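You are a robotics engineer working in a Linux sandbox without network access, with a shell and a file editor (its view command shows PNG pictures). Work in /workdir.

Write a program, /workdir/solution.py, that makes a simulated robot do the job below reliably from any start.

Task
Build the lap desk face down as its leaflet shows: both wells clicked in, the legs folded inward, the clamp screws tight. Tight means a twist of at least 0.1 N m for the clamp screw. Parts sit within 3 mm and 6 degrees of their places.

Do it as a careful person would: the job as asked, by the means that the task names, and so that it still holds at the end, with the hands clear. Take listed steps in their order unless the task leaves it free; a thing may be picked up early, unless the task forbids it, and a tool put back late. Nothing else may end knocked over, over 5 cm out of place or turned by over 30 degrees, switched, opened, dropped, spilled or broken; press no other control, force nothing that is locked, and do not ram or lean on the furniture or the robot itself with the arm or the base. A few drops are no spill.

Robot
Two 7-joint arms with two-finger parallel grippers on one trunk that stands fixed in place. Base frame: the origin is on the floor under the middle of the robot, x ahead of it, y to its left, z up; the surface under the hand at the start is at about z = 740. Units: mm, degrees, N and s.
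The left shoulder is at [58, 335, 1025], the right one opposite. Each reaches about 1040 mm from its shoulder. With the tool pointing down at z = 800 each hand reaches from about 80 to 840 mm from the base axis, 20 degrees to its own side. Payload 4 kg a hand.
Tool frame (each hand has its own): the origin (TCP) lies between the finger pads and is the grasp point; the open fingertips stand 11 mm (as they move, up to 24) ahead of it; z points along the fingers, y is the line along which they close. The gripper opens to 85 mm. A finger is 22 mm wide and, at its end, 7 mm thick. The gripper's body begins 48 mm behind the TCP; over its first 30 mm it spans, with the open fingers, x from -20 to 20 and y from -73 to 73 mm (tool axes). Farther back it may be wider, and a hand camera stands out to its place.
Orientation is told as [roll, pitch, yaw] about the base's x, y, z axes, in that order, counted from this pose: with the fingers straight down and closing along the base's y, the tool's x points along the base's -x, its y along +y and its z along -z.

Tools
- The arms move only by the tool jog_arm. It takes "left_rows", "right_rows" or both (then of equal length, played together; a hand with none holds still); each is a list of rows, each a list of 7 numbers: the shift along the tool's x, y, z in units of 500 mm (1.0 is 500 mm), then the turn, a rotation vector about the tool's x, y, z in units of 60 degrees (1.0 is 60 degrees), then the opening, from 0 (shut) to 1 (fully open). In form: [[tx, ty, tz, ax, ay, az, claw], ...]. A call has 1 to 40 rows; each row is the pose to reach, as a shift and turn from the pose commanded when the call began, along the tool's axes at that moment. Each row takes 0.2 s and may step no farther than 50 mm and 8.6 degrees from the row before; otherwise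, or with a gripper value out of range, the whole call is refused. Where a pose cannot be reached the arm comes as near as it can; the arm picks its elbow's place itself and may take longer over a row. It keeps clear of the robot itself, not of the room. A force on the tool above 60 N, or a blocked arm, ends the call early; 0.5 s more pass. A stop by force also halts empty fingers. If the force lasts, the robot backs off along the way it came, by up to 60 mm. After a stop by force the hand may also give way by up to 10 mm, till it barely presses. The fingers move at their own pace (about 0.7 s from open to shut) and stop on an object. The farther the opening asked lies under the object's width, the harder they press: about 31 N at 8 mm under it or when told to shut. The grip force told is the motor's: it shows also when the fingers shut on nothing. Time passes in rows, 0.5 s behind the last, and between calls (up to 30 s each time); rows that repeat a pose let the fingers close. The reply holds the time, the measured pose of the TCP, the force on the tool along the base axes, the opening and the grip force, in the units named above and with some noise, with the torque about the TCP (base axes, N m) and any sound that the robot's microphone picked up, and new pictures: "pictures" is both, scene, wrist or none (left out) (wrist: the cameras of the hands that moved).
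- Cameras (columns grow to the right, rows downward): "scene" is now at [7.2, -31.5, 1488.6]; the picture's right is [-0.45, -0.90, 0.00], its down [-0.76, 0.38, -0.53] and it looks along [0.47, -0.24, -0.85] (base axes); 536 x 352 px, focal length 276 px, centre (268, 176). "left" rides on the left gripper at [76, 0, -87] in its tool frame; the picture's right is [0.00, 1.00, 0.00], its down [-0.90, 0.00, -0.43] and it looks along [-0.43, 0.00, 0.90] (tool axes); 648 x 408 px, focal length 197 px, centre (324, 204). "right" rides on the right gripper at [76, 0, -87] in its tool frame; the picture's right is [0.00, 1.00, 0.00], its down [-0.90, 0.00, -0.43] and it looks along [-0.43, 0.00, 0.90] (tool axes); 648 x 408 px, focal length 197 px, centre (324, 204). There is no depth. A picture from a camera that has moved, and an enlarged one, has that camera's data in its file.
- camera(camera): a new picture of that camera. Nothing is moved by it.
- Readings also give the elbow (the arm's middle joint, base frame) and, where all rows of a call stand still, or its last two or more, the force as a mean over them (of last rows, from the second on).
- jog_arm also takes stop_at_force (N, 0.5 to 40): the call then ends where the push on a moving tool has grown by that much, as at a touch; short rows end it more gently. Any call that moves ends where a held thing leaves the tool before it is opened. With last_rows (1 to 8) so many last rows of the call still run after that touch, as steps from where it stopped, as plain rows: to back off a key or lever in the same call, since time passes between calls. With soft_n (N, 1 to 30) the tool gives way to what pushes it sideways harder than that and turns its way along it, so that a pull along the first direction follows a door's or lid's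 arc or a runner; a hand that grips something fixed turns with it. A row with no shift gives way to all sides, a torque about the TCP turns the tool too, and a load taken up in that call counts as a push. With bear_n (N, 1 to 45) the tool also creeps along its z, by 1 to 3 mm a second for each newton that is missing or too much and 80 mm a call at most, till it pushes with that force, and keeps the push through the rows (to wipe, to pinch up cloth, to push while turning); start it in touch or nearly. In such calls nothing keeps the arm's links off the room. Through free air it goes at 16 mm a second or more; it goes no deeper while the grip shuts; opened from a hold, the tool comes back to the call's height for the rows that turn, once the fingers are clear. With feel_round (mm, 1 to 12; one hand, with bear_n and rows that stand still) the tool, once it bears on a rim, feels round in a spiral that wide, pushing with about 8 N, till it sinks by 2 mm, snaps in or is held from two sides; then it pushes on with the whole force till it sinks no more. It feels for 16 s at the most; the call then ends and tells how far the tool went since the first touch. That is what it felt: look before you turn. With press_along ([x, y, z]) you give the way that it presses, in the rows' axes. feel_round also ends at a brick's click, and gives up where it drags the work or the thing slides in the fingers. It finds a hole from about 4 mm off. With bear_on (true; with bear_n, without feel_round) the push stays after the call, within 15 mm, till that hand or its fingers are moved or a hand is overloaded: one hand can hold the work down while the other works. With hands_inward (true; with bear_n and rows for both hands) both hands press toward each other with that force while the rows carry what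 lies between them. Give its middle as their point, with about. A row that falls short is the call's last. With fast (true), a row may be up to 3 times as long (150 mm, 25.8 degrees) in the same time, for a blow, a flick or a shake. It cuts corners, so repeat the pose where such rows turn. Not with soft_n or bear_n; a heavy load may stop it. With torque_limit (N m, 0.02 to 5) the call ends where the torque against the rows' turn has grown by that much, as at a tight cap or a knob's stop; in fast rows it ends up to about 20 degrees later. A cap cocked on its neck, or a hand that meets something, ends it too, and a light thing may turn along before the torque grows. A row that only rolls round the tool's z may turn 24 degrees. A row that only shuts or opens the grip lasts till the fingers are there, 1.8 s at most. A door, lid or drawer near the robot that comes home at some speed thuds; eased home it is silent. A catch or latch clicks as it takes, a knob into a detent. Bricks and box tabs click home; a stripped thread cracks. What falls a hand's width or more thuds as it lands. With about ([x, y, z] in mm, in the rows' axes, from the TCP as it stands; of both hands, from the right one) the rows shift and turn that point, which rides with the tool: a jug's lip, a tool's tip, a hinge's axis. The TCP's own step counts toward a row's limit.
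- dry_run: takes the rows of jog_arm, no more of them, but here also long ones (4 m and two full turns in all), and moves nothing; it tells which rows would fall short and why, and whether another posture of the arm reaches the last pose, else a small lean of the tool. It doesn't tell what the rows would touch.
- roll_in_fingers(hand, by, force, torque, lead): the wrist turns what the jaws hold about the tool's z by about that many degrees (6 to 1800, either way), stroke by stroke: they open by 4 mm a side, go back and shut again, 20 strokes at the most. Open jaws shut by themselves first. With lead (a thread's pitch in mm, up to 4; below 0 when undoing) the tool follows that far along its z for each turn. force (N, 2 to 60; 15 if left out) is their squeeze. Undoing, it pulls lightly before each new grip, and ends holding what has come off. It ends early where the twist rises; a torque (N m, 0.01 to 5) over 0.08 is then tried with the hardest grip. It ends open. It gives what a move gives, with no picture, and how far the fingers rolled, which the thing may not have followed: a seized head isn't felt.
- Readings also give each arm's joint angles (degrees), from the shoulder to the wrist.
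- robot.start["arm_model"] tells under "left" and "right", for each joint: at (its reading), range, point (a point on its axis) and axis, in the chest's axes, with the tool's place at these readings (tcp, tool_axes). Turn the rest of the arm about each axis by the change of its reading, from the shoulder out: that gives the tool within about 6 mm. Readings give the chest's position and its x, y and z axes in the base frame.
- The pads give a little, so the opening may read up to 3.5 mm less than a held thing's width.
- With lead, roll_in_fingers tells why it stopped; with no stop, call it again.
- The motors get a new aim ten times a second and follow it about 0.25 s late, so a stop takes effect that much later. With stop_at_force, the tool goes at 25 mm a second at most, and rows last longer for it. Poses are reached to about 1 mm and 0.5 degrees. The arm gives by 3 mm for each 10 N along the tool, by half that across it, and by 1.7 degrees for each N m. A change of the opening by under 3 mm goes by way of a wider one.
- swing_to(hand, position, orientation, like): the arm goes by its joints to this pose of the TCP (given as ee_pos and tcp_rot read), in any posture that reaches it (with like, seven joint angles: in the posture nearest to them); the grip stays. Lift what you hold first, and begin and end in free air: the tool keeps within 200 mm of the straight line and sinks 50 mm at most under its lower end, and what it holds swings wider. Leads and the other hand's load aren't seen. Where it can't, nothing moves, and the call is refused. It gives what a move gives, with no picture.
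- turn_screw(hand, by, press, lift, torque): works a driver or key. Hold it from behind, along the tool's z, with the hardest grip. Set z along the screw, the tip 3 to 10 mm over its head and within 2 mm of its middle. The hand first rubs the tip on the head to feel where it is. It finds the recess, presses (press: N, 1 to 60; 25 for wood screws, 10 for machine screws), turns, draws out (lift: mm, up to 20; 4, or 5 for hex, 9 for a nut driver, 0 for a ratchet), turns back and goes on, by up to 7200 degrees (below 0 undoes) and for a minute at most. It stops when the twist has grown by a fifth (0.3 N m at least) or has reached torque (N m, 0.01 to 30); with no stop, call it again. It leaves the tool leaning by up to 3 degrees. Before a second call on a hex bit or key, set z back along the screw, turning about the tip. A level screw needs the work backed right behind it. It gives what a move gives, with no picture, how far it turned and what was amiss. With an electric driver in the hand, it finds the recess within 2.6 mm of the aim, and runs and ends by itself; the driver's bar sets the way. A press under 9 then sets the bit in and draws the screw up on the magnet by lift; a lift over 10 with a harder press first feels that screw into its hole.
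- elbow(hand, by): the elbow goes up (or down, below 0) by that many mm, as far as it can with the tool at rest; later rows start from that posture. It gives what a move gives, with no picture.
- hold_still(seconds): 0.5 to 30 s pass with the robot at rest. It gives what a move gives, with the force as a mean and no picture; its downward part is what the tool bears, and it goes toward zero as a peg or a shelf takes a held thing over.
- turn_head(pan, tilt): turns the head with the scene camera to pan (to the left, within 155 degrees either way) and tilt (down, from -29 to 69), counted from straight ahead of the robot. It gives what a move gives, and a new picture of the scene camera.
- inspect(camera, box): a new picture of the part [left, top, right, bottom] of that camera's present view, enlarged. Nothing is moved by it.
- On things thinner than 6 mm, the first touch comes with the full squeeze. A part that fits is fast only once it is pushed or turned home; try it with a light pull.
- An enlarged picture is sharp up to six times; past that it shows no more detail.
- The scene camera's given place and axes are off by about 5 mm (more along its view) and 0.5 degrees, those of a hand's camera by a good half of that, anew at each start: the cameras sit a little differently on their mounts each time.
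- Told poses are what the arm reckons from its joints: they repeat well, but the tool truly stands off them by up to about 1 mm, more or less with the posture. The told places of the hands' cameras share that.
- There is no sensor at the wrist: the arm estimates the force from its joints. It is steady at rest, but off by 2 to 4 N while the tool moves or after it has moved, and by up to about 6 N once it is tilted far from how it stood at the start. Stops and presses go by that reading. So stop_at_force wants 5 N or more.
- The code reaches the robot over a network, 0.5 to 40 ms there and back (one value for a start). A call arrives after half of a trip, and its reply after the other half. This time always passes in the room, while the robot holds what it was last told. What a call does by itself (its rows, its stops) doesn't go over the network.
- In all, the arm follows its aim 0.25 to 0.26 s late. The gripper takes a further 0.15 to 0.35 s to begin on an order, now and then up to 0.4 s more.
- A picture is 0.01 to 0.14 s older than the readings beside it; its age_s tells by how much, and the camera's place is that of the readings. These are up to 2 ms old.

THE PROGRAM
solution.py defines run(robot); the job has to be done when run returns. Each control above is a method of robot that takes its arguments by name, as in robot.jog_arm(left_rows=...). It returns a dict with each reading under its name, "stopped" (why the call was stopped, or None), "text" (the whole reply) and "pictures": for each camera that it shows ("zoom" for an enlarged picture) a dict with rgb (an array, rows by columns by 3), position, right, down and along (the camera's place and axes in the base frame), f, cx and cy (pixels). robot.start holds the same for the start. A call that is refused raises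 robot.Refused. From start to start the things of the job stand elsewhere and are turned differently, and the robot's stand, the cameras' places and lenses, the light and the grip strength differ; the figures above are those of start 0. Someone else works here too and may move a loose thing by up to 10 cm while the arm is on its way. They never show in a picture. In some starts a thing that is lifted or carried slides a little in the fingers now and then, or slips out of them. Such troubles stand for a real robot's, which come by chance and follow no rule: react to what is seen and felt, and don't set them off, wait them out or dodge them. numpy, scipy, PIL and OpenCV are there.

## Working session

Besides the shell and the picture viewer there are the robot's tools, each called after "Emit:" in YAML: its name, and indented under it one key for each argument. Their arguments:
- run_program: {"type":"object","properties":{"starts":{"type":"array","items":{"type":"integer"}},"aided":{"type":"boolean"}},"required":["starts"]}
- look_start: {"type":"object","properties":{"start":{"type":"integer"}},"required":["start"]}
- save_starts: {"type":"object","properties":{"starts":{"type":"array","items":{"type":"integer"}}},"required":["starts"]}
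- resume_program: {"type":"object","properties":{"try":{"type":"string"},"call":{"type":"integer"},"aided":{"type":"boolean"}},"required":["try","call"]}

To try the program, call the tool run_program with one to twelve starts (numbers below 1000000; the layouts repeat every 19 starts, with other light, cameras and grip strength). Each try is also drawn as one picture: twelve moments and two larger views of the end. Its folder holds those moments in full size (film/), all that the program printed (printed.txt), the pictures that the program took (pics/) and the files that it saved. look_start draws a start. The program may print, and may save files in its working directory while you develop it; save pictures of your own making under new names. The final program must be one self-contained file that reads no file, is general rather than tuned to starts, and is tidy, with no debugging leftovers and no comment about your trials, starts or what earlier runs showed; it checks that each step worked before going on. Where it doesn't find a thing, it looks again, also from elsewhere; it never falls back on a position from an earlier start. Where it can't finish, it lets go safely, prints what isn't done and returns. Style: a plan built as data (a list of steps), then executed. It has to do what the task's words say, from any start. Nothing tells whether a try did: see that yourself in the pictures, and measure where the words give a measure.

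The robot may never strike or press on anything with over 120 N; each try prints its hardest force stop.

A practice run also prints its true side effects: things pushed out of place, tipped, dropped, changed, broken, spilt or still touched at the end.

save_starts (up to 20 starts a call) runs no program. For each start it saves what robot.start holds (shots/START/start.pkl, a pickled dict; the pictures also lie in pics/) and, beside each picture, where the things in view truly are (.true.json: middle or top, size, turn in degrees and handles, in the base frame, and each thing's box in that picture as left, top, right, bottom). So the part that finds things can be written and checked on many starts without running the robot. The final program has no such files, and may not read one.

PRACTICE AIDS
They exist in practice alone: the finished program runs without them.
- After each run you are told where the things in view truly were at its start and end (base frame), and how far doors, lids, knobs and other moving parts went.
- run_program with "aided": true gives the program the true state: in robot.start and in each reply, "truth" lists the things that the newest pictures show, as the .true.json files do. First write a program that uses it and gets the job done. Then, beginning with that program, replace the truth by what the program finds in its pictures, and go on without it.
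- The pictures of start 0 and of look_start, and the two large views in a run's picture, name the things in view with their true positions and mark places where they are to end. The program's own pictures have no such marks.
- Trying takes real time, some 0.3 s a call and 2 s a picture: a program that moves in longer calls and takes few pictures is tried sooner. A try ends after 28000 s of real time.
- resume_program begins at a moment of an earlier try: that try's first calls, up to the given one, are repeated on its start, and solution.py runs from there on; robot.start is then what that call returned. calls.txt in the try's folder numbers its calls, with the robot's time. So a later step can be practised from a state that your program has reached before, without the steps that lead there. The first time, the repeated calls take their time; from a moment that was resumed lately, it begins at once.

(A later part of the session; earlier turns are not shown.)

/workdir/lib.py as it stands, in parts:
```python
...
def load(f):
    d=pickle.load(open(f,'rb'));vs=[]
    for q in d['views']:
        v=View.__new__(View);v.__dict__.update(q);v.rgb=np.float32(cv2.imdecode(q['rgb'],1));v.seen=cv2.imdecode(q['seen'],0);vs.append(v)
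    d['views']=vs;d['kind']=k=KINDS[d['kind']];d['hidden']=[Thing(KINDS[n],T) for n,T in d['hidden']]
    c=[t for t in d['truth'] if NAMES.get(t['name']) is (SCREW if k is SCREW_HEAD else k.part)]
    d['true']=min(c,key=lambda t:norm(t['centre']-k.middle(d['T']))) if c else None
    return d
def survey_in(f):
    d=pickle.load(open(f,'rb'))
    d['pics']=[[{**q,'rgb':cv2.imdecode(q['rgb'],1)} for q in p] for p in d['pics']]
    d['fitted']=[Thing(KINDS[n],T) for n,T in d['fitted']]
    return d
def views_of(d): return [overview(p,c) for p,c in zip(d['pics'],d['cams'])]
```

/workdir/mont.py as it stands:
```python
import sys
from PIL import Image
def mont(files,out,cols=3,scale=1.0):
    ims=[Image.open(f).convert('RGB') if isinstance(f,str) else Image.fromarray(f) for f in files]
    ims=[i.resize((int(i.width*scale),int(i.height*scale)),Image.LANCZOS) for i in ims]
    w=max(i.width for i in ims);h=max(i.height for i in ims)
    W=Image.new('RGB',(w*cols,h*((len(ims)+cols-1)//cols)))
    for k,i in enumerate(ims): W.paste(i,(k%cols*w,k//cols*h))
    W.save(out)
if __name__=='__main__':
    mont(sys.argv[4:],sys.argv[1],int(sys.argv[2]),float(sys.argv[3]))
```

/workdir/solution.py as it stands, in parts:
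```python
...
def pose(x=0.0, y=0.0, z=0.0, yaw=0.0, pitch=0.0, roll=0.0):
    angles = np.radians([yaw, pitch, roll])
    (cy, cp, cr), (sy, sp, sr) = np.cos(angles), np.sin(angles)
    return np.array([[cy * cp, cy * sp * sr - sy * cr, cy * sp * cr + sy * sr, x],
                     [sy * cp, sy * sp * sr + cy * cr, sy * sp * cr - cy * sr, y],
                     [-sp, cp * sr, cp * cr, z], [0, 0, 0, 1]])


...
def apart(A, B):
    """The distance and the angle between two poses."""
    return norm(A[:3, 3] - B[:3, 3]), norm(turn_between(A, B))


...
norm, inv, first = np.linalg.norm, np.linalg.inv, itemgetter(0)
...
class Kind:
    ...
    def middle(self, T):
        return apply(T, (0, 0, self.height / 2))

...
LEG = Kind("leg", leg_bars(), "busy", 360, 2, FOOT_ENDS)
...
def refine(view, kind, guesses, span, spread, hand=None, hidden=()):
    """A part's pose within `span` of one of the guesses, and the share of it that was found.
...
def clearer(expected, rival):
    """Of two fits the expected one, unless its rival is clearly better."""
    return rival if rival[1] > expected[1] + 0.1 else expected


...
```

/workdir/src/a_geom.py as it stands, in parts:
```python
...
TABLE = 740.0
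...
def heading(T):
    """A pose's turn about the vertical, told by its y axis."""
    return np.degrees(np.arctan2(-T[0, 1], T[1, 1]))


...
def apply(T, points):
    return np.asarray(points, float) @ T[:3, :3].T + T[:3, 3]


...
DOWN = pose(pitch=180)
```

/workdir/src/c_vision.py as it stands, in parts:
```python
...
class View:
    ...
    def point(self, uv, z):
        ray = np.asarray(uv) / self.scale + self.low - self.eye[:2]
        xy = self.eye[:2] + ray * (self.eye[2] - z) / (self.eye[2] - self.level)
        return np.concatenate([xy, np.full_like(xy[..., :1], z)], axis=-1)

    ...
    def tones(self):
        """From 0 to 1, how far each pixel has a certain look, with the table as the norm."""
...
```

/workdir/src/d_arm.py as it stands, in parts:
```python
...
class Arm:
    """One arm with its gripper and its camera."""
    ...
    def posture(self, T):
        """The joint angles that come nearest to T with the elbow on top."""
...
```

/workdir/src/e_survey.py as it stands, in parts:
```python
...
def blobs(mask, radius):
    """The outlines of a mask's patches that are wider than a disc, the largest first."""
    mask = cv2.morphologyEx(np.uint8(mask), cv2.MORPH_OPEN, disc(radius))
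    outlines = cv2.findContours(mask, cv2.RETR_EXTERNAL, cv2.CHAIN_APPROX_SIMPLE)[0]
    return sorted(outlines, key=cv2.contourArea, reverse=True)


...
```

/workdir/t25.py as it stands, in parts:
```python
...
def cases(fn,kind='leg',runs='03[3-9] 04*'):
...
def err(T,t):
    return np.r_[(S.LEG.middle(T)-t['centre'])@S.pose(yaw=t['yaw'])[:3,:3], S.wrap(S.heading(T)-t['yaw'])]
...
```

```bash
cd /workdir && cat t26.py; cat t25.py | head -40; python3 mont.py v/m.png 3 1 runs/046_start125/see033.png runs/046_start125/see036.png runs/046_start125/see037.png
```

```text
from t25 import *
import copy
from functools import lru_cache
C={fn:[c for c in cases(fn)] for fn in ('see_loose','see_load','check_seat')}
C['see_loose']=[c for c in C['see_loose'] if c[3]['tilt']==0 and abs(c[1]['guesses'][0][2,3]+5-c[3]['centre'][2])<1.5 and S.norm(err(c[1]['guesses'][len(c[1]['guesses'])//2],c[3])[:2])<14]
C['check_seat']=[c for c in C['check_seat'] if c[3]['tilt']==0 and S.norm(err(c[1]['guesses'][0],c[3])[:3])<8]
def fresh(v,rgb=None):
    w=S.View.__new__(S.View); w.__dict__.update({k:v.__dict__[k] for k in ('rgb','seen','camera','eye','low','level','scale')})
    if rgb is not None: w.rgb=rgb
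    return w
def report(name,R,k=5):
    E=np.array([r[2] for r in R]); s=np.array([r[1] for r in R])
    print(name,len(R),'p50',np.percentile(abs(E),50,0),'p95',np.percentile(abs(E),95,0),'>1.8:',(S.norm(E[:,:2],axis=1)>1.8).sum(),'score',(np.percentile(s,[0,5,50])*100).round())
    print('    ','; '.join(f"{r[0].replace('start','')} {r[1]:.2f} {r[2][[0,1,3]]}" for r in sorted(R,key=lambda r:-S.norm(r[2][:2]))[:k]))
def loose(kind,prep=lambda v:v):
    R=[]
    for n,d,v,t,tw in C['see_loose']:
        T,s=S.refine([prep(v)],kind,d['guesses'],14,(3,3,.3,4,0,0),hidden=tw); R.append((n,s,err(T,t)))
    return R
if __name__=='__main__':
    print([round(c[2].scale,1) for c in C['see_loose'][:10]])
    report('plain',loose(S.LEG))
    for r in (2,3):
        report(f'open{r}',loose(S.LEG,lambda v:fresh(v,cv2.morphologyEx(v.rgb,cv2.MORPH_OPEN,S.disc(r*v.scale)))))
    for r,z in ((1.3,7.5),(1.6,7.5),(1.3,6.5),(1.3,8.5)):
        g=[[S.rod(a,b,r,z)] for a,b in (((-60,-74),(-60,74)),((60,-38),(60,38)),((-52,82),(52,82)),((-52,-82),(52,-82)))]
        report(f'glint{r},{z}',loose(S.Kind('leg',S.leg_bars(),'busy',360,2,S.FOOT_ENDS+g)))
import re,glob,pickle,sys,numpy as np,cv2,os
import solution as S
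np.set_printoptions(precision=1,suppress=True,linewidth=200)
def nums(s): return np.array([float(x) for x in re.findall(r'-?\d+\.?\d*',s)])
def view(d):
    v=S.View.__new__(S.View); w=d['views'][0]
    v.__dict__.update(w); v.rgb=np.float32(cv2.imdecode(w['rgb'],-1)); v.seen=cv2.imdecode(w['seen'],-1); return v
def cases(fn,kind='leg',runs='03[3-9] 04*'):
    for r in sorted(sum((glob.glob(f'runs/{a}_*/log.txt') for a in runs.split()),[])):
        r=r[:-8]; twin=None; prev=''
        for l in open(r+'/log.txt'):
            m=re.search(r'SEE (\d+) (\w+) (.*) s(\S+) mid\[(.*?)\] ypr\[(.*?)\]',l)
            if '== fit leg 1' in l: twin=None; one=True
            if '== fit leg 2' in l: one=False
            if m and m[3]==kind and m[2]==fn and f'{fn} {kind}' not in prev and os.path.exists(f'{r}/see{m[1]}.pkl'):
                d=pickle.load(open(f'{r}/see{m[1]}.pkl','rb'))
                c=[t for t in d['truth'] if t['name']=='folding leg']
                if c:
                    t=min(c,key=lambda t:S.norm(t['centre']-nums(m[5])))
                    if S.norm(t['centre']-nums(m[5]))<40: yield f'{r[5:]}/{m[1]}',d,view(d),t,[] if one or not twin else [twin]
            if m and m[2]=='check_seat' and m[3]=='leg' and one: twin=S.Thing(S.LEG,S.pose(*nums(m[5])[:2],752,yaw=nums(m[6])[0]))
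            prev=l
def err(T,t):
    return np.r_[(S.LEG.middle(T)-t['centre'])@S.pose(yaw=t['yaw'])[:3,:3], S.wrap(S.heading(T)-t['yaw'])]
if __name__=='__main__':
    for fn in ('see_loose','see_load','check_seat'):
        R=[(n,d['s'],err(d['T'],t),t['tilt']) for n,d,v,t,tw in cases(fn)]
        E=np.array([r[2] for r in R]); print(fn,len(R),'p50',np.percentile(abs(E),50,0),'p95',np.percentile(abs(E),95,0))
        for r in sorted(R,key=lambda r:-S.norm(r[2][:2]))[:9]: print('  ',r[0],round(r[1],2),r[2],r[3])
```

View /workdir/v/m.png

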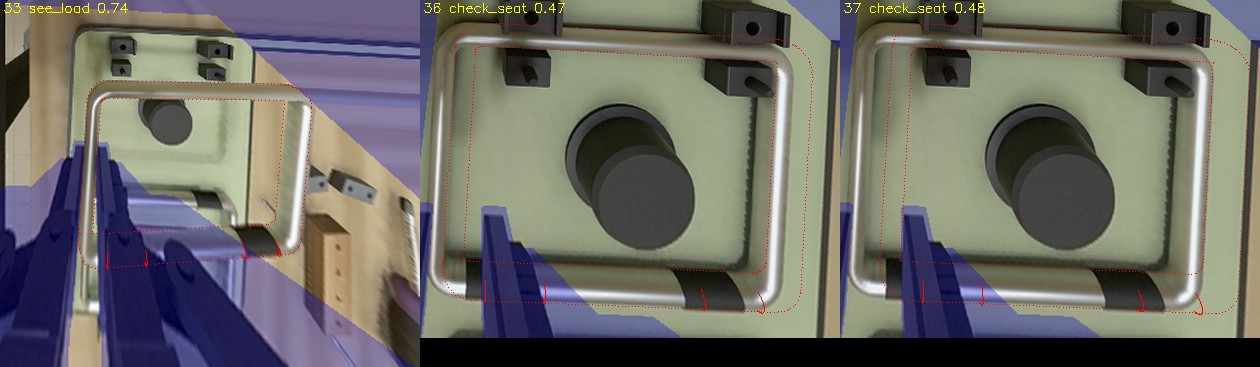

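```bash
cd /workdir && cat > t30.py <<'E'
from t25 import *
from solution import *
C=[c for c in cases('check_seat') if c[3]['tilt']==0 and S.norm(err(c[1]['guesses'][0],c[3])[:3])<14]
print(len(C))
rng=np.random.default_rng(0)
R=[]
for n,d,v,t,tw in C:
    g=d['guesses'][0]; e0=err(g,t)
    for off in (0,rng.choice([-1,1])*rng.uniform(8.5,11.5),rng.choice([-1,1])*rng.uniform(3.5,16)):
        goal=g@pose(y=off); row=[]
        f=[refine(v,LEG,[goal],span,(1,1,.5,2,1,1)) for span in (1,8,17)]
        for k in (1,2):
            T,s=clearer(f[0],f[k]); o=(LEG.middle(T)-LEG.middle(goal))@goal[:3,:3]; o[0]=0
            row+= [s,norm(o)<2 and apart(T,goal)[1]<4, err(T,t)[1]]
        R.append((n,err(goal,t)[1],*row,f[0][1],f[2][1]))
pickle.dump(R,open('v/t30.pkl','wb'))
A=np.array([r[1:] for r in R],float)
good=abs(A[:,0])<1.6; bad=abs(A[:,0])>3.2
for k,name in ((1,'span8'),(4,'span17')):
    print(name,'good',good.sum(),'score pct',np.percentile(A[good,k],[0,2,10,50])*100,'rejected',(A[good,k+1]==0).sum(),'| bad',bad.sum(),'accepted',[(R[i][0],round(A[i,0],1),round(A[i,k],2)) for i in np.flatnonzero(bad&(A[:,k+1]>0)&(A[:,k]>.42))], 'misfit',((abs(A[:,k+2])>2)&(A[:,k]>.45)).sum())
print('bad span1 scores',np.percentile(A[bad,7],[50,90,99,100])*100)
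E
time python3 t30.py
```

```text
143
span8 good 119 score pct [57.2 61.3 64.9 71.7] rejected 0 | bad 296 accepted [('033_start0/031', np.float64(-10.9), np.float64(0.5)), ('033_start2/036', np.float64(10.4), np.float64(0.55)), ('033_start2/036', np.float64(10.0), np.float64(0.54)), ('033_start3/018', np.float64(11.8), np.float64(0.57)), ('033_start3/023', np.float64(12.8), np.float64(0.51)), ('033_start5/036', np.float64(-11.3), np.float64(0.57)), ('033_start5/041', np.float64(16.1), np.float64(0.54)), ('033_start6/032', np.float64(11.6), np.float64(0.48)), ('033_start7/019', np.float64(-11.4), np.float64(0.53)), ('033_start7/019', np.float64(-15.4), np.float64(0.52)), ('033_start8/040', np.float64(11.1), np.float64(0.46)), ('034_start38/027', np.float64(-10.7), np.float64(0.46)), ('034_start40/028', np.float64(11.0), np.float64(0.56)), ('034_start41/022', np.float64(11.9), np.float64(0.54)), ('034_start41/028', np.float64(10.3), np.float64(0.51)), ('034_start41/028', np.float64(-15.2), np.float64(0.45)), ('034_start42/020', np.float64(-10.1), np.float64(0.62)), ('034_start42/027', np.float64(-16.8), np.float64(0.5)), ('034_start43/021', np.float64(12.0), np.float64(0.55)), ('034_start43/027', np.float64(-13.4), np.float64(0.55)), ('034_start44/020', np.float64(-11.3), np.float64(0.54)), ('034_start44/020', np.float64(-13.0), np.float64(0.48)), ('034_start44/030', np.float64(13.0), np.float64(0.55)), ('034_start45/022', np.float64(11.1), np.float64(0.56)), ('034_start45/028', np.float64(-10.8), np.float64(0.51)), ('034_start45/028', np.float64(16.1), np.float64(0.45)), ('034_start46/021', np.float64(-12.5), np.float64(0.51)), ('034_start46/021', np.float64(-15.7), np.float64(0.47)), ('034_start47/031', np.float64(15.6), np.float64(0.51)), ('034_start49/026', np.float64(-11.4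), np.float64(0.57)), ('037_start49/020', np.float64(-15.8), np.float64(0.54)), ('037_start50/033', np.float64(10.7), np.float64(0.52)), ('037_start51/030', np.float64(-10.6), np.float64(0.52)), ('037_start52/023', np.float64(11.9), np.float64(0.57)), ('037_start53/020', np.float64(13.1), np.float64(0.5)), ('037_start53/026', np.float64(12.9), np.float64(0.59)), ('037_start54/020', np.float64(12.2), np.float64(0.59)), ('037_start54/030', np.float64(14.5), np.float64(0.43)), ('039_start57/033', np.float64(-11.3), np.float64(0.42)), ('039_start57/056', np.float64(11.4), np.float64(0.51)), ('039_start57/056', np.float64(12.9), np.float64(0.51)), ('039_start58/055', np.float64(-10.2), np.float64(0.57)), ('039_start59/033', np.float64(10.4), np.float64(0.54)), ('039_start59/033', np.float64(-11.4), np.float64(0.57)), ('039_start60/033', np.float64(15.2), np.float64(0.5)), ('039_start61/053', np.float64(10.7), np.float64(0.55)), ('039_start65/027', np.float64(-11.1), np.float64(0.53)), ('040_start62/037', np.float64(12.4), np.float64(0.51)), ('040_start67/047', np.float64(15.2), np.float64(0.5)), ('040_start68/054', np.float64(11.4), np.float64(0.53)), ('040_start68/054', np.float64(-10.6), np.float64(0.54)), ('040_start71/036', np.float64(11.5), np.float64(0.56)), ('040_start71/042', np.float64(-10.9), np.float64(0.58)), ('040_start72/030', np.float64(10.5), np.float64(0.54)), ('040_start72/030', np.float64(13.1), np.float64(0.54)), ('045_start121/020', np.float64(-10.2), np.float64(0.53)), ('045_start125/020', np.float64(15.6), np.float64(0.5)), ('045_start125/027', np.float64(13.1), np.float64(0.5)), ('045_start126/029', np.float64(12.9), np.float64(0.49)), ('045_start127/030', np.float64(9.8), np.float64(0.56)), ('045_start128/026', np.float64(14.4), np.float64(0.54)), ('045_start129/027',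 np.float64(10.0), np.float64(0.52)), ('045_start129/034', np.float64(13.6), np.float64(0.45)), ('045_start130/020', np.float64(10.0), np.float64(0.54)), ('045_start130/020', np.float64(15.0), np.float64(0.51)), ('045_start131/022', np.float64(11.4), np.float64(0.54)), ('045_start131/028', np.float64(10.8), np.float64(0.5)), ('045_start132/027', np.float64(-12.2), np.float64(0.52)), ('045_start137/026', np.float64(-14.5), np.float64(0.48)), ('046_start121/021', np.float64(3.5), np.float64(0.69)), ('046_start121/037', np.float64(-14.9), np.float64(0.43)), ('046_start121/045', np.float64(-11.6), np.float64(0.52)), ('046_start124/029', np.float64(-12.9), np.float64(0.53)), ('046_start124/044', np.float64(-10.0), np.float64(0.54)), ('046_start125/021', np.float64(20.1), np.float64(0.46)), ('046_start125/021', np.float64(19.3), np.float64(0.46)), ('046_start125/036', np.float64(-10.7), np.float64(0.46)), ('046_start125/036', np.float64(-19.7), np.float64(0.49)), ('046_start127/021', np.float64(-13.3), np.float64(0.49)), ('046_start127/029', np.float64(-11.8), np.float64(0.56)), ('046_start127/039', np.float64(12.9), np.float64(0.49)), ('046_start127/047', np.float64(10.4), np.float64(0.5)), ('046_start129/029', np.float64(-11.3), np.float64(0.54)), ('046_start129/036', np.float64(-16.1), np.float64(0.46)), ('046_start129/036', np.float64(-17.1), np.float64(0.46)), ('046_start129/044', np.float64(12.7), np.float64(0.5)), ('046_start130/021', np.float64(-16.3), np.float64(0.47)), ('046_start130/038', np.float64(-19.7), np.float64(0.46)), ('046_start132/021', np.float64(18.0), np.float64(0.45)), ('046_start132/029', np.float64(-16.1), np.float64(0.5)), ('046_start132/044', np.float64(11.2), np.float64(0.47)), ('046_start132/044', np.float64(13.4), np.float64(0.44)), ('046_start133/021',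 np.float64(-16.3), np.float64(0.46)), ('046_start133/029', np.float64(14.4), np.float64(0.51)), ('046_start133/047', np.float64(-10.8), np.float64(0.51))] misfit 100
span17 good 119 score pct [57.2 61.3 64.9 71.7] rejected 0 | bad 296 accepted [('034_start41/028', np.float64(10.3), np.float64(0.51)), ('039_start58/055', np.float64(-10.2), np.float64(0.57)), ('046_start121/021', np.float64(3.5), np.float64(0.69)), ('046_start125/036', np.float64(-19.7), np.float64(0.49)), ('046_start130/038', np.float64(-19.7), np.float64(0.46))] misfit 5
bad span1 scores [52.  61.1 76.5 81.9]
real	1m7.849s
user	1m7.508s
sys	0m0.420s
```

```bash
cd /workdir && cat > t31.py <<'E'
from t25 import *
from solution import *
C=[c for c in cases('check_seat') if c[3]['tilt']==0 and S.norm(err(c[1]['guesses'][0],c[3])[:3])<14]
rng=np.random.default_rng(1)
R=[]
for n,d,v,t,tw in C:
    g=d['guesses'][0]; e0=err(g,t)
    for off in (e0[1],0,rng.choice([-1,1])*rng.uniform(9,11),rng.choice([-1,1])*rng.uniform(3.2,14)):
        goal=g@pose(y=off-e0[1]); row=[]
        f=[refine(v,LEG,[goal],span,(1,1,.5,2,1,1)) for span in (1,17)]
        for T,s in (clearer(*f),max(f,key=lambda x:x[1])):
            o=(LEG.middle(T)-LEG.middle(goal))@goal[:3,:3]; o[0]=0
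            row+= [s,norm(o)<2 and apart(T,goal)[1]<4, err(T,t)[1]]
        R.append((n,err(goal,t)[1],*row,f[0][1],f[1][1]))
A=np.array([r[1:] for r in R],float)
good=abs(A[:,0])<1.1; bad=abs(A[:,0])>3.1
for k,name in ((1,'clearer'),(4,'max')):
    print(name,'good',good.sum(),'score pct',np.percentile(A[good,k],[0,2,10,50])*100,'rejected',[(R[i][0],A[i,k+2].round(1).item()) for i in np.flatnonzero(good&(A[:,k+1]==0))][:8],'| bad',bad.sum(),'accepted',[(R[i][0],*A[i,[0,7,8]].round(2).tolist()) for i in np.flatnonzero(bad&(A[:,k+1]>0)&(A[:,k]>.42))][:8], 'misfit',((abs(A[:,k+2])>2)&(A[:,k]>.45)).sum())
E
time python3 t31.py; grep -n "SEE 02[012]" runs/046_start121/log.txt | cut -c1-200
```

```text
clearer good 254 score pct [57.2 61.1 65.1 71.8] rejected [] | bad 304 accepted [('033_start5/041', 10.45, 0.59, 0.69)] misfit 2
max good 254 score pct [57.2 61.1 65.1 71.9] rejected [] | bad 304 accepted [] misfit 0
122: 156.4 #84 SEE 020 see_board board s0.96 mid[345.12 -24.72 745.93] ypr[-90.78  -0.    -0.01] d[-0.15 -0.2  -0.07] TRUE [344, -26, 755] y-91 t0
123: 156.4 #85 SEE 021 check_seat leg s0.72 mid[349.14  55.36 755.93] ypr[-89.86  -0.     0.56] d[ 2.93  0.09 -1.  ] TRUE [349, 55, 757] y-91 t0
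124: 156.4 #85 SEE 022 check_seat leg s0.69 mid[350.95  55.13 756.24] ypr[-91.39   0.52  -0.74] d[ 4.74 -0.15 -0.69] TRUE [349, 55, 757] y-91 t0
real	1m8.887s
user	1m8.402s
sys	0m0.390s
```

```bash
cd /workdir && grep -n -B9 -A6 "#114 " runs/046_start121/log.txt | cut -c1-400 | head -50
```

```text
163- 185.6 #107    r jog_a 3x[0.0, 0.0, 0.0, -0.0, -0.0, 0.0, 18.0]  p[347.6, 115.6, 815.2] r[0.3, 0.2, 179.4] F[0.8, -0.5, -2.6] T0.05 g18.5/0.1 q3,7=-0.5,-58.3 ey-89
164- 185.6 #107 CLEAR 25 at 0.13 [385.0, 60.0, 791.0] low 790 wall 54 load None
165- 190.1 #108    r swing   p[508.9, -339.7, 813.7] r[-0.1, -0.1, 44.4] F[-1.2, 0.5, -1.5] T0.07 g18.5/0.0 q3,7=-0.6,-134.7 ey-343
166- 190.1 #108 CLEAR 33 at 0.40 [506.0, -329.0, 783.0] low 783 wall 23 load None
167- 194.3 #109    r swing   p[508.5, -339.1, 814.1] r[0.1, -24.1, 44.4] F[-0.9, -0.3, -1.4] T0.13 g18.5/0.1 q3,7=-0.2,-68.0 ey-397
168- 195.4 #110    r jog_a 3x[0.0, 0.0, 0.0, -0.0, 0.0, -0.0, 18.0]  p[508.6, -339.0, 814.0] r[0.1, -24.1, 44.4] F[-1.4, -0.4, -1.6] T0.12 g18.5/0.1 q3,7=-0.3,-68.0 ey-397
169- 196.8 #111    r jog_a 2x[0.0, 0.0, 0.0, 0.0, 0.0, 0.0, 24.0]  p[508.6, -339.0, 814.0] r[0.1, -24.1, 43.9] F[-1.8, 0.0, -1.6] T0.15 g24.5/0.0 q3,7=-0.3,-68.1 ey-397
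170- 196.8 #112 SEE 031 see_loose leg s0.78 mid[ 549.89 -385.83  744.77] ypr[-45.09   0.     0.  ] d[-0.81 -4.03 -0.23] TRUE [549, -385, 745] y-45 t0
171- 197.9 #113    r jog_a 2x[7.9, -2.3, 7.7, -0.3, 0.0, -0.6, 24.0]  p[507.2, -343.8, 803.3] r[0.1, -24.1, 44.8] F[-1.9, 0.1, -1.4] T0.11 g24.5/0.0 q3,7=-1.7,-64.8 ey-407
172: 201.7 #114    r jog_a 10x[14.6, 0.0, 32.9, -0.0, -0.0, 0.0, 24.0] {'stop_at_force': 7} p[513.7, -337.4, 778.8] r[-1.7, -24.5, 46.7] F[-1.6, -0.3, -2.6] T0.09 g24.5/0.0 q3,7=-6.4,-53.7 ey-423 the right upper arm leant on something, up to 63 N hardest press of base, trunk or arm so far: 63 N stopped in row 10 (right hand): the arm was blocked (upper arm on something outside); the commanded pose
173: 201.7 #114 !! pick something is in the way of the leg
174: 201.7 #114 !! fit something is in the way of the leg
175: 201.7 #114 == look_over_table
176- 203.0 #115    r jog_a 4x[-14.3, -0.9, -31.4, 0.0, 0.0, -0.0, 24.0]  p[513.0, -337.4, 813.5] r[-1.7, -24.5, 46.7] F[-0.4, -1.2, -3.5] T0.2 g24.5/0.0 q3,7=0.2,-63.5 ey-394 hardest press of base, trunk or arm so far: 63 N
177- 203.0 #115 CLEAR 32 at 0.63 [513.0, -328.0, 782.0] low 782 wall 24 load None
178- 207.2 #116    r swing   p[513.7, -337.6, 813.8] r[-0.1, 0.0, 46.0] F[-0.9, 0.1, -0.9] T0.12 g24.5/0.1 q3,7=0.9,-132.2 ey-338 hardest press of base, trunk or arm so far: 63 N
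179- 208.4 #117    r jog_a 3x[0.0, 0.0, 0.0, -0.0, 0.0, 0.0, 24.0]  p[513.6, -337.5, 813.6] r[-0.1, 0.0, 46.0] F[-0.2, -0.4, -1.1] T0.14 g24.5/0.1 q3,7=0.8,-132.2 ey-338 hardest press of base, trunk or arm so far: 63 N
180- 208.4 #117 CLEAR 50 at 0.00 [492.0, -331.0, 790.0] low 790 wall 31 load None
181- 220.6 #118    r swing   p[479.8, -365.3, 1180.1] r[0.2, -0.2, -90.3] F[1.3, -1.6, -2.2] T0.01 g24.5/0.0 q3,7=-3.3,93.8 ey-349 hardest press of base, trunk or arm so far: 63 N
```

```bash
cd /workdir; grep -l "leant on\|hardest press of base" runs/*/log.txt runs/*/printed.txt 2>/dev/null; cat t28.py; cat lib.py | head -50; head -c 600 runs/041_start112/calls.txt
```

```text
runs/025_start1/log.txt
runs/032_start12/log.txt
runs/032_start17/log.txt
runs/032_start18/log.txt
runs/032_start3/log.txt
runs/037_start51/log.txt
runs/046_start121/log.txt
runs/002_start0/printed.txt
# survey regression: python3 t28.py MODULEFILE OUT
from lib import *
import glob,pickle,re
cv2.setNumThreads(1)
out={}
for run in sorted(sum((glob.glob(f'runs/{r}_*') for r in ('034','039','040','045')),[])):
    S0=None
    for n in range(1,7):
        try: d=survey_in(f'{run}/survey{n}.pkl')
        except FileNotFoundError: break
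        S=Survey(views_of(d),d['board'],d['fitted'],[],S0); S0=S0 or S
        out[f'{run[5:]}:{n}']=([(t.kind.name,t.kind is t.kind.part,t.kind.middle(t.T),heading(t.T),np.degrees(np.arccos(min(1,t.T[2,2]))),t.sureness) for t in S.loose],d['truth'],[t.kind.middle(t.T) for t in d['fitted']])
pickle.dump(out,open(sys.argv[1],'wb'))
import glob,pickle,time,sys,os
for f in sorted(glob.glob(os.environ.get('SRC','src/[a-y]_*.py'))): exec(compile(open(f).read(),f,'exec'))
from mont import mont
np.set_printoptions(precision=2,suppress=True,linewidth=200)
NAMES={'desk board':BOARD,'pen well':PEN_WELL,'crayon well':CRAYON_WELL,'folding leg':LEG,'leg clamp':CLAMP,'clamp screw':SCREW}
def six(T): 
    e=Rotation.from_matrix(T[:3,:3]).as_euler('xyz',degrees=True);return np.r_[T[:3,3],e[::-1]]
def tool(p):
    T=pose(*p['tcp']);T[:3,:3]=p['R'];return T
def hview(p,centre,r,scale=None,fix=np.eye(4)):
    cam=camera_pose(p)@fix;c=np.array(centre,float)
    v=View([p],cam,c[:2]-r,c[:2]+r,c[2],scale or p['f']/norm(c-cam[:3,3]))
    v.seen[v.cover(fingers(p['gap']),tool(p),.4 if scale is None else 8)]=0
    return v
def draw(v,items,size=None):
    im=np.uint8((v.rgb/255)**.7*255);im[v.seen==0]=im[v.seen==0]*.6+np.array([0,0,90])
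    k=size/max(im.shape) if size else 1
    im=cv2.resize(im,None,fx=k,fy=k,interpolation=cv2.INTER_CUBIC if k>1 else cv2.INTER_AREA)
    for kind,T in items:
        for s in kind.outlines:
            for u in (v.px(apply(T,silhouette(v,s,T)[0]))+.5)*k-.5:
                u=np.round(u).astype(int)
                if 0<=u[0]<im.shape[1] and 0<=u[1]<im.shape[0]: im[u[1],u[0]]=(0,255,255) if kind is CRAYON_WELL else (255,0,0)
    return im
KINDS={k.name:k for k in (BOARD,SCREW_HEAD,LEG,CRAYON_WELL,PEN_WELL,CLAMP,SCREW)};KINDS['lying']=LYING_SCREW
def load(f):
    d=pickle.load(open(f,'rb'));vs=[]
    for q in d['views']:
        v=View.__new__(View);v.__dict__.update(q);v.rgb=np.float32(cv2.imdecode(q['rgb'],1));v.seen=cv2.imdecode(q['seen'],0);vs.append(v)
    d['views']=vs;d['kind']=k=KINDS[d['kind']];d['hidden']=[Thing(KINDS[n],T) for n,T in d['hidden']]
    c=[t for t in d['truth'] if NAMES.get(t['name']) is (SCREW if k is SCREW_HEAD else k.part)]
    d['true']=min(c,key=lambda t:norm(t['centre']-k.middle(d['T']))) if c else None
    return d
def survey_in(f):
    d=pickle.load(open(f,'rb'))
    d['pics']=[[{**q,'rgb':cv2.imdecode(q['rgb'],1)} for q in p] for p in d['pics']]
    d['fitted']=[Thing(KINDS[n],T) for n,T in d['fitted']]
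    return d
def views_of(d): return [overview(p,c) for p,c in zip(d['pics'],d['cams'])]
1 0.0 s camera
2 0.1 s camera
3 1.4 s jog_arm
4 4.8 s swing_to
5 5.9 s jog_arm
6 18.4 s swing_to
7 19.5 s jog_arm
8 20.6 s turn_head
9 20.6 s inspect
10 20.7 s inspect
11 20.7 s inspect
12 20.7 s inspect
13 20.8 s inspect
14 20.8 s inspect
15 25.7 s swing_to
16 26.8 s jog_arm
17 26.8 s camera
18 33.1 s swing_to
19 34.2 s jog_arm
20 34.2 s camera
21 40.5 s swing_to
22 41.6 s jog_arm
23 41.6 s camera
24 53.3 s swing_to
25 54.4 s jog_arm
26 55.9 s jog_arm
27 56.0 s inspect
28 56.9 s jog_arm
29 59.5 s jog_arm
30 61.3 s jog_arm
31 62.8 s jog_arm
32 66.2 s swing_to
33 67.3 s jog_arm
34 67.3 s inspec
```

```bash
cd /workdir && for r in 025_start1 032_start12 032_start17 032_start18 032_start3 037_start51; do echo "== $r"; grep -n -m1 -B3 "leant on\|hardest press of base" runs/$r/log.txt | cut -c1-420; grep -c "leant on" runs/$r/log.txt; done; grep -m3 "leant on\|hardest press of base" runs/002_start0/printed.txt | cut -c1-300
```

```text
== 025_start1
1190-1478.8 #1026    r jog_a 2x[0.0, 0.0, 0.0, 0.0, 0.0, 0.0, 0.0]  p[306.3, -295.7, 798.2] r[0.2, 0.1, -13.3] F[0.3, 0.1, 0.6] T0.05 g10.9/24.6 q3,7=-29.7,117.0 ey-386
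1191-1484.0 #1027    r jog_a 15x[0.0, 0.0, 0.0, 0.0, 0.0, -45.0, 0.0]  p[306.4, -295.3, 797.2] r[0.4, -0.3, 31.8] F[0.8, 0.7, -0.5] T-0.06 g10.9/24.8 q3,7=70.8,-80.8 ey-109
1192-1486.1 #1028    r jog_a 2x[0.0, 0.0, 0.0, 0.0, 0.0, 0.0, 19.0]  p[306.3, -295.8, 797.7] r[0.4, -0.3, 31.8] F[0.8, -0.5, 0.1] T0.04 g18.4/0.0 q3,7=70.9,-80.9 ey-109
1193:1490.4 #1029    r jog_a 15x[0.0, 0.0, 0.0, 0.0, 0.0, 45.0, 19.0]  p[307.9, -294.5, 799.2] r[0.3, -0.3, -12.7] F[0.4, -0.3, -0.1] T0.02 g18.4/0.0 q3,7=-44.4,102.0 ey-430 the right upper arm leant on something, up to 25 N
59
== 032_start12
773-1085.4 #628    chose right [485.42 -76.7  739.99 -77.01   0.     0.  ] [489.83 -95.83 763.9  -77.01  54.     0.  ] 17.6
774-1085.4 #628 == pick right  
775-1090.7 #629    r swing   p[489.9, -96.0, 809.9] r[0.1, -0.2, -77.2] F[-1.2, -0.4, -0.4] T-0.1 g24.3/0.1 q3,7=-0.5,73.7 ey-207
776:1092.8 #630    r jog_a 10x[0.0, 0.0, 0.0, 0.0, 54.0, -0.0, 24.6]  p[489.5, -94.7, 810.2] r[0.1, 41.1, -76.5] F[-1.9, 0.6, -1.8] T-0.24 g24.3/0.1 q3,7=-33.0,116.1 ey-429 the right upper arm leant on something, up to 26 N stopped in row 8 (right hand): the arm was blocked (upper arm on something outside); the commanded pose is now the measured one
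3
== 032_start17
810-1213.8 #672    chose right [558.21  -4.41 740.   -94.33   0.     0.  ] [556.73 -23.99 763.91 -94.33  54.    -0.  ] 24.6
811-1213.8 #672 == pick right  
812-1221.1 #673    r swing   p[556.8, -24.0, 809.5] r[0.2, -0.3, -94.5] F[-1.0, 0.2, -0.6] T0.08 g24.8/0.2 q3,7=0.0,53.6 ey-165
813:1223.2 #674    r jog_a 10x[0.0, 0.0, 0.0, 0.0, 54.0, -0.0, 24.6]  p[556.5, -21.3, 810.9] r[0.9, 45.5, -93.2] F[-0.7, -0.4, 1.2] T-0.06 g24.8/0.0 q3,7=-42.8,100.2 ey-431 the right upper arm leant on something, up to 36 N stopped in row 9 (right hand): the arm was blocked (upper arm on something outside); the commanded pose is now the measured one
4
== 032_start18
769-1128.9 #626    chose right [ 578.57  -34.42  739.99 -109.27    0.      0.  ] [ 572.09  -52.95  763.9  -109.27   54.      0.  ] 17.6
770-1128.9 #626 == pick right  
771-1132.6 #627    r swing   p[572.1, -52.8, 810.1] r[0.0, 0.0, -109.1] F[1.2, 1.8, 1.6] T-0.02 g24.5/0.1 q3,7=-1.4,41.8 ey-186
772:1134.8 #628    r jog_a 10x[0.0, -0.0, 0.0, 0.0, 54.0, -0.0, 24.6]  p[571.0, -50.5, 808.1] r[0.9, 47.0, -108.1] F[1.8, 0.9, 1.0] T0.15 g24.5/0.1 q3,7=-50.5,82.7 ey-480 the right upper arm leant on something, up to 35 N stopped in row 9 (right hand): the arm was blocked (upper arm on something outside); the commanded pose is now the measured one
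3
== 032_start3
764-1186.4 #627    chose right [713.02 -51.43 740.   -98.     0.     0.  ] [710.29 -70.87 763.91 -98.    54.     0.  ] 24.6
765-1186.4 #627 == pick right  
766-1193.9 #628    r swing   p[661.9, -70.6, 809.6] r[0.0, 0.0, -98.0] F[-0.4, -0.3, 0.7] T0.12 g24.3/0.1 q3,7=-0.4,58.7 ey-193
767:1196.2 #629    r jog_a 10x[6.8, 48.1, 0.0, 0.0, 54.0, -0.0, 24.0]  p[707.1, -68.3, 810.1] r[0.1, 50.4, -97.6] F[-0.8, -1.9, 1.4] T-0.22 g24.3/0.1 q3,7=-36.4,99.9 ey-429 the right upper arm leant on something, up to 24 N stopped in row 9 (right hand): the arm was blocked (upper arm on something outside); the commanded pose is now the measured one
2
== 037_start51
469- 554.0 #341 SEE 086 see_loose screw s0.28 mid[ 667.81 -222.56  750.32] ypr[-122.2    0.     0. ] d[-5.27 -9.67 -0.  ] TRUE [673, -213, 744] y116 t80
470- 554.0 #341 SEE 087 see_loose LYING s0.55 mid[ 673.58 -212.41  745.51] ypr[-120.24    0.      0.  ] d[ 0.5   0.48 -0.02] TRUE [673, -213, 744] y116 t80
471- 555.3 #342    r jog_a 2x[-7.7, 0.8, 6.4, 1.6, -0.0, -1.1, 24.6]  p[663.8, -229.8, 799.3] r[0.1, 53.9, -120.2] F[-1.2, 1.5, 3.8] T-0.11 g24.8/0.0 q3,7=-0.7,145.8 ey-421
472: 557.6 #343    r jog_a 9x[-29.1, 0.0, 21.2, -0.0, -0.0, -0.0, 24.6] {'stop_at_force': 7} p[664.1, -228.4, 764.8] r[0.3, 53.9, -120.0] F[-1.5, 0.6, 4.3] T-0.09 g24.8/0.1 q3,7=-1.6,150.4 ey-427 the right upper arm leant on something, up to 7 N
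3
the right upper arm leant on something, up to 33 N
the right upper arm leant on something, up to 8 N
```

```bash
cd /workdir && cat > t32.py <<'E'
from lib import *
import re
walls={}
for run in sorted(sum((glob.glob(f'runs/{r}_*') for r in ('033','034','037','039','040','045','046')),[])):
    try: d=survey_in(f'{run}/survey1.pkl')
    except Exception as e: continue
    head=views_of(d)[0]
    rough=(head.tones["wood"]<0.5)|(head.tones["busy"]>0.5)
    u,v,_,_=cv2.boundingRect(blobs(~rough&(head.seen>0),4)[0])
    walls[run]=head.point((u,v-3),TABLE)[1]
pickle.dump(walls,open('v/walls.pkl','wb'))
L={}
for r,w in walls.items(): L.setdefault(int(r.split('start')[1])%19,[]).append(round(w))
print(sorted(L.items()))
E
time python3 t32.py; python3 - <<'E'
import json
d=json.load(open('/workdir/shots/0/pics/000_scene.true.json')) if __import__('os').path.exists('/workdir/shots/0/pics/000_scene.true.json') else None
print(str(d)[:600])
E
```

```text
[(0, [-543, -544, -545, -547, -546]), (1, [-493, -493, -493]), (2, [-493, -495, -494]), (3, [-494, -494, -493]), (4, [-494, -494, -497, -493]), (5, [-493, -500, -495, -496]), (6, [-544, -544, -546]), (7, [-494, -494, -494, -492, -492]), (8, [-497, -498, -494]), (9, [-544, -546, -546]), (10, [-494, -493, -493, -493]), (11, [-546, -546, -543, -546, -545]), (12, [-493, -492, -494]), (13, [-495, -495, -494, -495, -495]), (14, [-493, -494, -494]), (15, [-544, -544, -544, -542, -543]), (16, [-495, -498, -495, -495]), (17, [-497, -494]), (18, [-545, -546, -545])]
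{'time_s': 0.0, 'things': [{'name': 'desk board', 'centre': [336.0, -109.0, 755.0], 'size': [340.0, 220.0, 30.0], 'yaw': -94.0, 'tilt': 0, 'foot_top_z': [740.0, 770.0], 'box': [178, 166, 313, 273]}, {'name': 'folding leg', 'centre': [335.0, -434.0, 745.0], 'size': [130.0, 174.0, 10.0], 'yaw': -115.0, 'tilt': 0, 'foot_top_z': [740.0, 750.0], 'box': [316, 149, 365, 197]}, {'name': 'folding leg', 'centre': [612.0, -414.0, 745.0], 'size': [130.0, 174.0, 10.0], 'yaw': -103.0, 'tilt': 0, 'foot_top_z': [740.0, 750.0], 'box': [269, 97, 315, 137]}, {'name': 'leg clamp', 'centre': [389.0, 153.0, 744.0],
real	0m23.100s
user	0m31.672s
sys	0m2.118s
```

```bash
cd /workdir && cat > t33.py <<'E'
from lib import *
import re
walls=pickle.load(open('v/walls.pkl','rb'))
def nums(s): return np.array([float(x) for x in re.findall(r'-?\d+\.?\d*',s)])
class A: pass
a=A(); a.upper,a.fore,a.hand=420.8,314.4,309.5; a.shoulder=np.array([60,-335,1025.])
def elbow(T):
    q=np.radians(Arm.posture(a,T)); return a.shoulder+a.upper*np.array([np.sin(q[1])*np.cos(q[0]),np.sin(q[1])*np.sin(q[0]),np.cos(q[1])])
R=[]
for run,w in walls.items():
    fn=''
    for l in open(run+'/log.txt'):
        m=re.search(r'== (\w+)',l)
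        if m: fn=m[1]
        m=re.search(r'#(\d+)\s+r (\w+).* p\[(.*?)\] r\[(.*?)\].*q3,7=(\S+),(\S+) ey(\S+)',l)
        if m:
            T=pose(*nums(m[3]),*nums(m[4])[::-1])@DOWN; lean=np.degrees(np.arccos(-T[2,2]))
            R.append((run[5:],int(m[1]),fn,m[2],round(float(m[7])-w),round(elbow(T)[1]-w),round(lean),float(m[5]),T[:3,3].round().tolist(),round(apply(T,(0,0,-309.5))[1]-w),round(heading(T))))
pickle.dump(R,open('v/elb.pkl','wb'))
seen=set();n=0
for r in sorted(R,key=lambda r:r[4]):
    if (r[0],r[2]) in seen: continue
    seen.add((r[0],r[2])); print(r); n+=1
    if n>28: break
print('largest drifts');seen=set();n=0
for r in sorted(R,key=lambda r:r[4]-r[5]):
    if (r[0],r[2]) in seen or r[2] in('tighten','pull_up') : continue
    seen.add((r[0],r[2])); print(r); n+=1
    if n>14: break
E
python3 t33.py
```

```text
('037_start51', 343, 'pick', 'jog_a', 68, 79, 54, -1.6, [664.0, -228.0, 765.0], 51, -120)
('046_start121', 114, 'pick', 'jog_a', 69, 94, 25, -6.4, [514.0, -337.0, 779.0], 68, 46)
('033_start2', 3, 'look_over_table', 'jog_a', 78, 182, 0, -46.3, [518.0, -271.0, 988.0], 222, -7)
('039_start59', 3, 'look_over_table', 'jog_a', 79, 178, 0, -55.7, [475.0, -264.0, 1067.0], 230, -8)
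('033_start8', 3, 'look_over_table', 'jog_a', 81, 185, 0, -53.5, [479.0, -257.0, 1017.0], 240, -4)
('034_start45', 3, 'look_over_table', 'jog_a', 83, 183, 0, -54.1, [482.0, -252.0, 1054.0], 242, -7)
('039_start64', 3, 'look_over_table', 'jog_a', 83, 193, 0, -53.4, [492.0, -232.0, 1008.0], 262, -4)
('033_start13', 3, 'look_over_table', 'jog_a', 84, 169, 0, -42.3, [511.0, -308.0, 1032.0], 187, -12)
('034_start46', 3, 'look_over_table', 'jog_a', 84, 188, 0, -54.3, [483.0, -250.0, 1032.0], 248, -7)
('037_start51', 3, 'look_over_table', 'jog_a', 84, 186, 0, -53.2, [483.0, -249.0, 1036.0], 246, -6)
('039_start62', 3, 'look_over_table', 'jog_a', 85, 190, 0, -53.3, [489.0, -238.0, 1025.0], 257, -5)
('039_start61', 3, 'look_over_table', 'jog_a', 86, 189, 0, -51.9, [483.0, -251.0, 1015.0], 247, -7)
('039_start65', 3, 'look_over_table', 'jog_a', 86, 195, 0, -56.3, [497.0, -221.0, 1044.0], 273, -3)
('040_start62', 3, 'look_over_table', 'jog_a', 86, 191, 0, -53.3, [489.0, -238.0, 1025.0], 258, -5)
('034_start39', 3, 'look_over_table', 'jog_a', 88, 188, 0, -54.6, [491.0, -234.0, 1068.0], 259, -5)
('034_start40', 3, 'look_over_table', 'jog_a', 89, 189, 0, -54.4, [490.0, -237.0, 1065.0], 258, -5)
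('037_start50', 3, 'look_over_table', 'jog_a', 89, 189, 0, -52.7, [490.0, -235.0, 1047.0], 258, -5)
('039_start58', 3, 'look_over_table', 'jog_a', 89, 199, 0, -51.7, [497.0, -220.0, 995.0], 274, -3)
('040_start67', 3, 'look_over_table', 'jog_a', 90, 189, 0, -53.4, [492.0, -232.0, 1062.0], 261, -4)
('040_start71', 3, 'look_over_table', 'jog_a', 90, 194, 0, -53.0, [495.0, -225.0, 1033.0], 269, -4)
('037_start55', 3, 'look_over_table', 'jog_a', 92, 194, 0, -52.4, [491.0, -232.0, 1035.0], 264, -4)
('040_start73', 3, 'look_over_table', 'jog_a', 95, 196, 0, -51.6, [492.0, -232.0, 1032.0], 267, -4)
('037_start56', 3, 'look_over_table', 'jog_a', 96, 238, 0, -66.4, [484.0, -247.0, 1011.0], 298, -6)
('046_start121', 115, 'look_over_table', 'jog_a', 98, 102, 25, 0.2, [513.0, -337.0, 814.0], 68, 46)
('045_start128', 618, 'pick', 'jog_a', 99, 269, 0, -73.4, [501.0, -104.0, 890.0], 390, -177)
('034_start46', 662, 'insert', 'jog_a', 102, 127, 27, -7.1, [384.0, -248.0, 795.0], 118, 72)
('033_start3', 3, 'look_over_table', 'jog_a', 105, 179, 0, -41.4, [474.0, -265.0, 1024.0], 229, -5)
('040_start67', 164, 'pick', 'jog_a', 105, 115, 0, -1.7, [650.0, -409.0, 765.0], 83, -87)
('045_start124', 93, 'pick', 'jog_a', 105, 115, 0, -1.9, [650.0, -409.0, 766.0], 84, -88)
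largest drifts
('045_start128', 618, 'pick', 'jog_a', 99, 269, 0, -73.4, [501.0, -104.0, 890.0], 390, -177)
('045_start128', 593, 'stand_over', 'jog_a', 139, 291, 0, -53.4, [502.0, -104.0, 797.0], 390, -177)
('037_start56', 3, 'look_over_table', 'jog_a', 96, 238, 0, -66.4, [484.0, -247.0, 1011.0], 298, -6)
('045_start126', 338, 'stand_over', 'jog_a', 278, 398, 0, -75.4, [388.0, 89.0, 796.0], 582, 3)
('034_start44', 472, 'pick', 'jog_a', 284, 400, 0, -77.4, [447.0, 53.0, 890.0], 597, -4)
('045_start125', 326, 'pick', 'jog_a', 275, 390, 0, -61.0, [450.0, 24.0, 875.0], 569, 3)
('034_start49', 360, 'pick', 'jog_a', 275, 389, 0, -60.9, [452.0, 23.0, 875.0], 568, 3)
('045_start129', 801, 'leave', 'jog_a', 124, 237, 0, -37.3, [503.0, -280.0, 834.0], 263, 180)
('045_start125', 385, 'stand_over', 'jog_a', 302, 414, 0, -57.8, [346.0, 18.0, 796.0], 564, 3)
('039_start58', 3, 'look_over_table', 'jog_a', 89, 199, 0, -51.7, [497.0, -220.0, 995.0], 274, -3)
('039_start64', 3, 'look_over_table', 'jog_a', 83, 193, 0, -53.4, [492.0, -232.0, 1008.0], 262, -4)
('039_start65', 3, 'look_over_table', 'jog_a', 86, 195, 0, -56.3, [497.0, -221.0, 1044.0], 273, -3)
('045_start137', 302, 'stand_over', 'jog_a', 278, 386, 0, -55.5, [404.0, 68.0, 796.0], 560, -4)
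('034_start42', 348, 'pick', 'jog_a', 248, 355, 0, -79.1, [403.0, 68.0, 890.0], 561, -4)
('045_start137', 333, 'pick', 'jog_a', 247, 354, 0, -79.6, [404.0, 67.0, 890.0], 561, -4)
```

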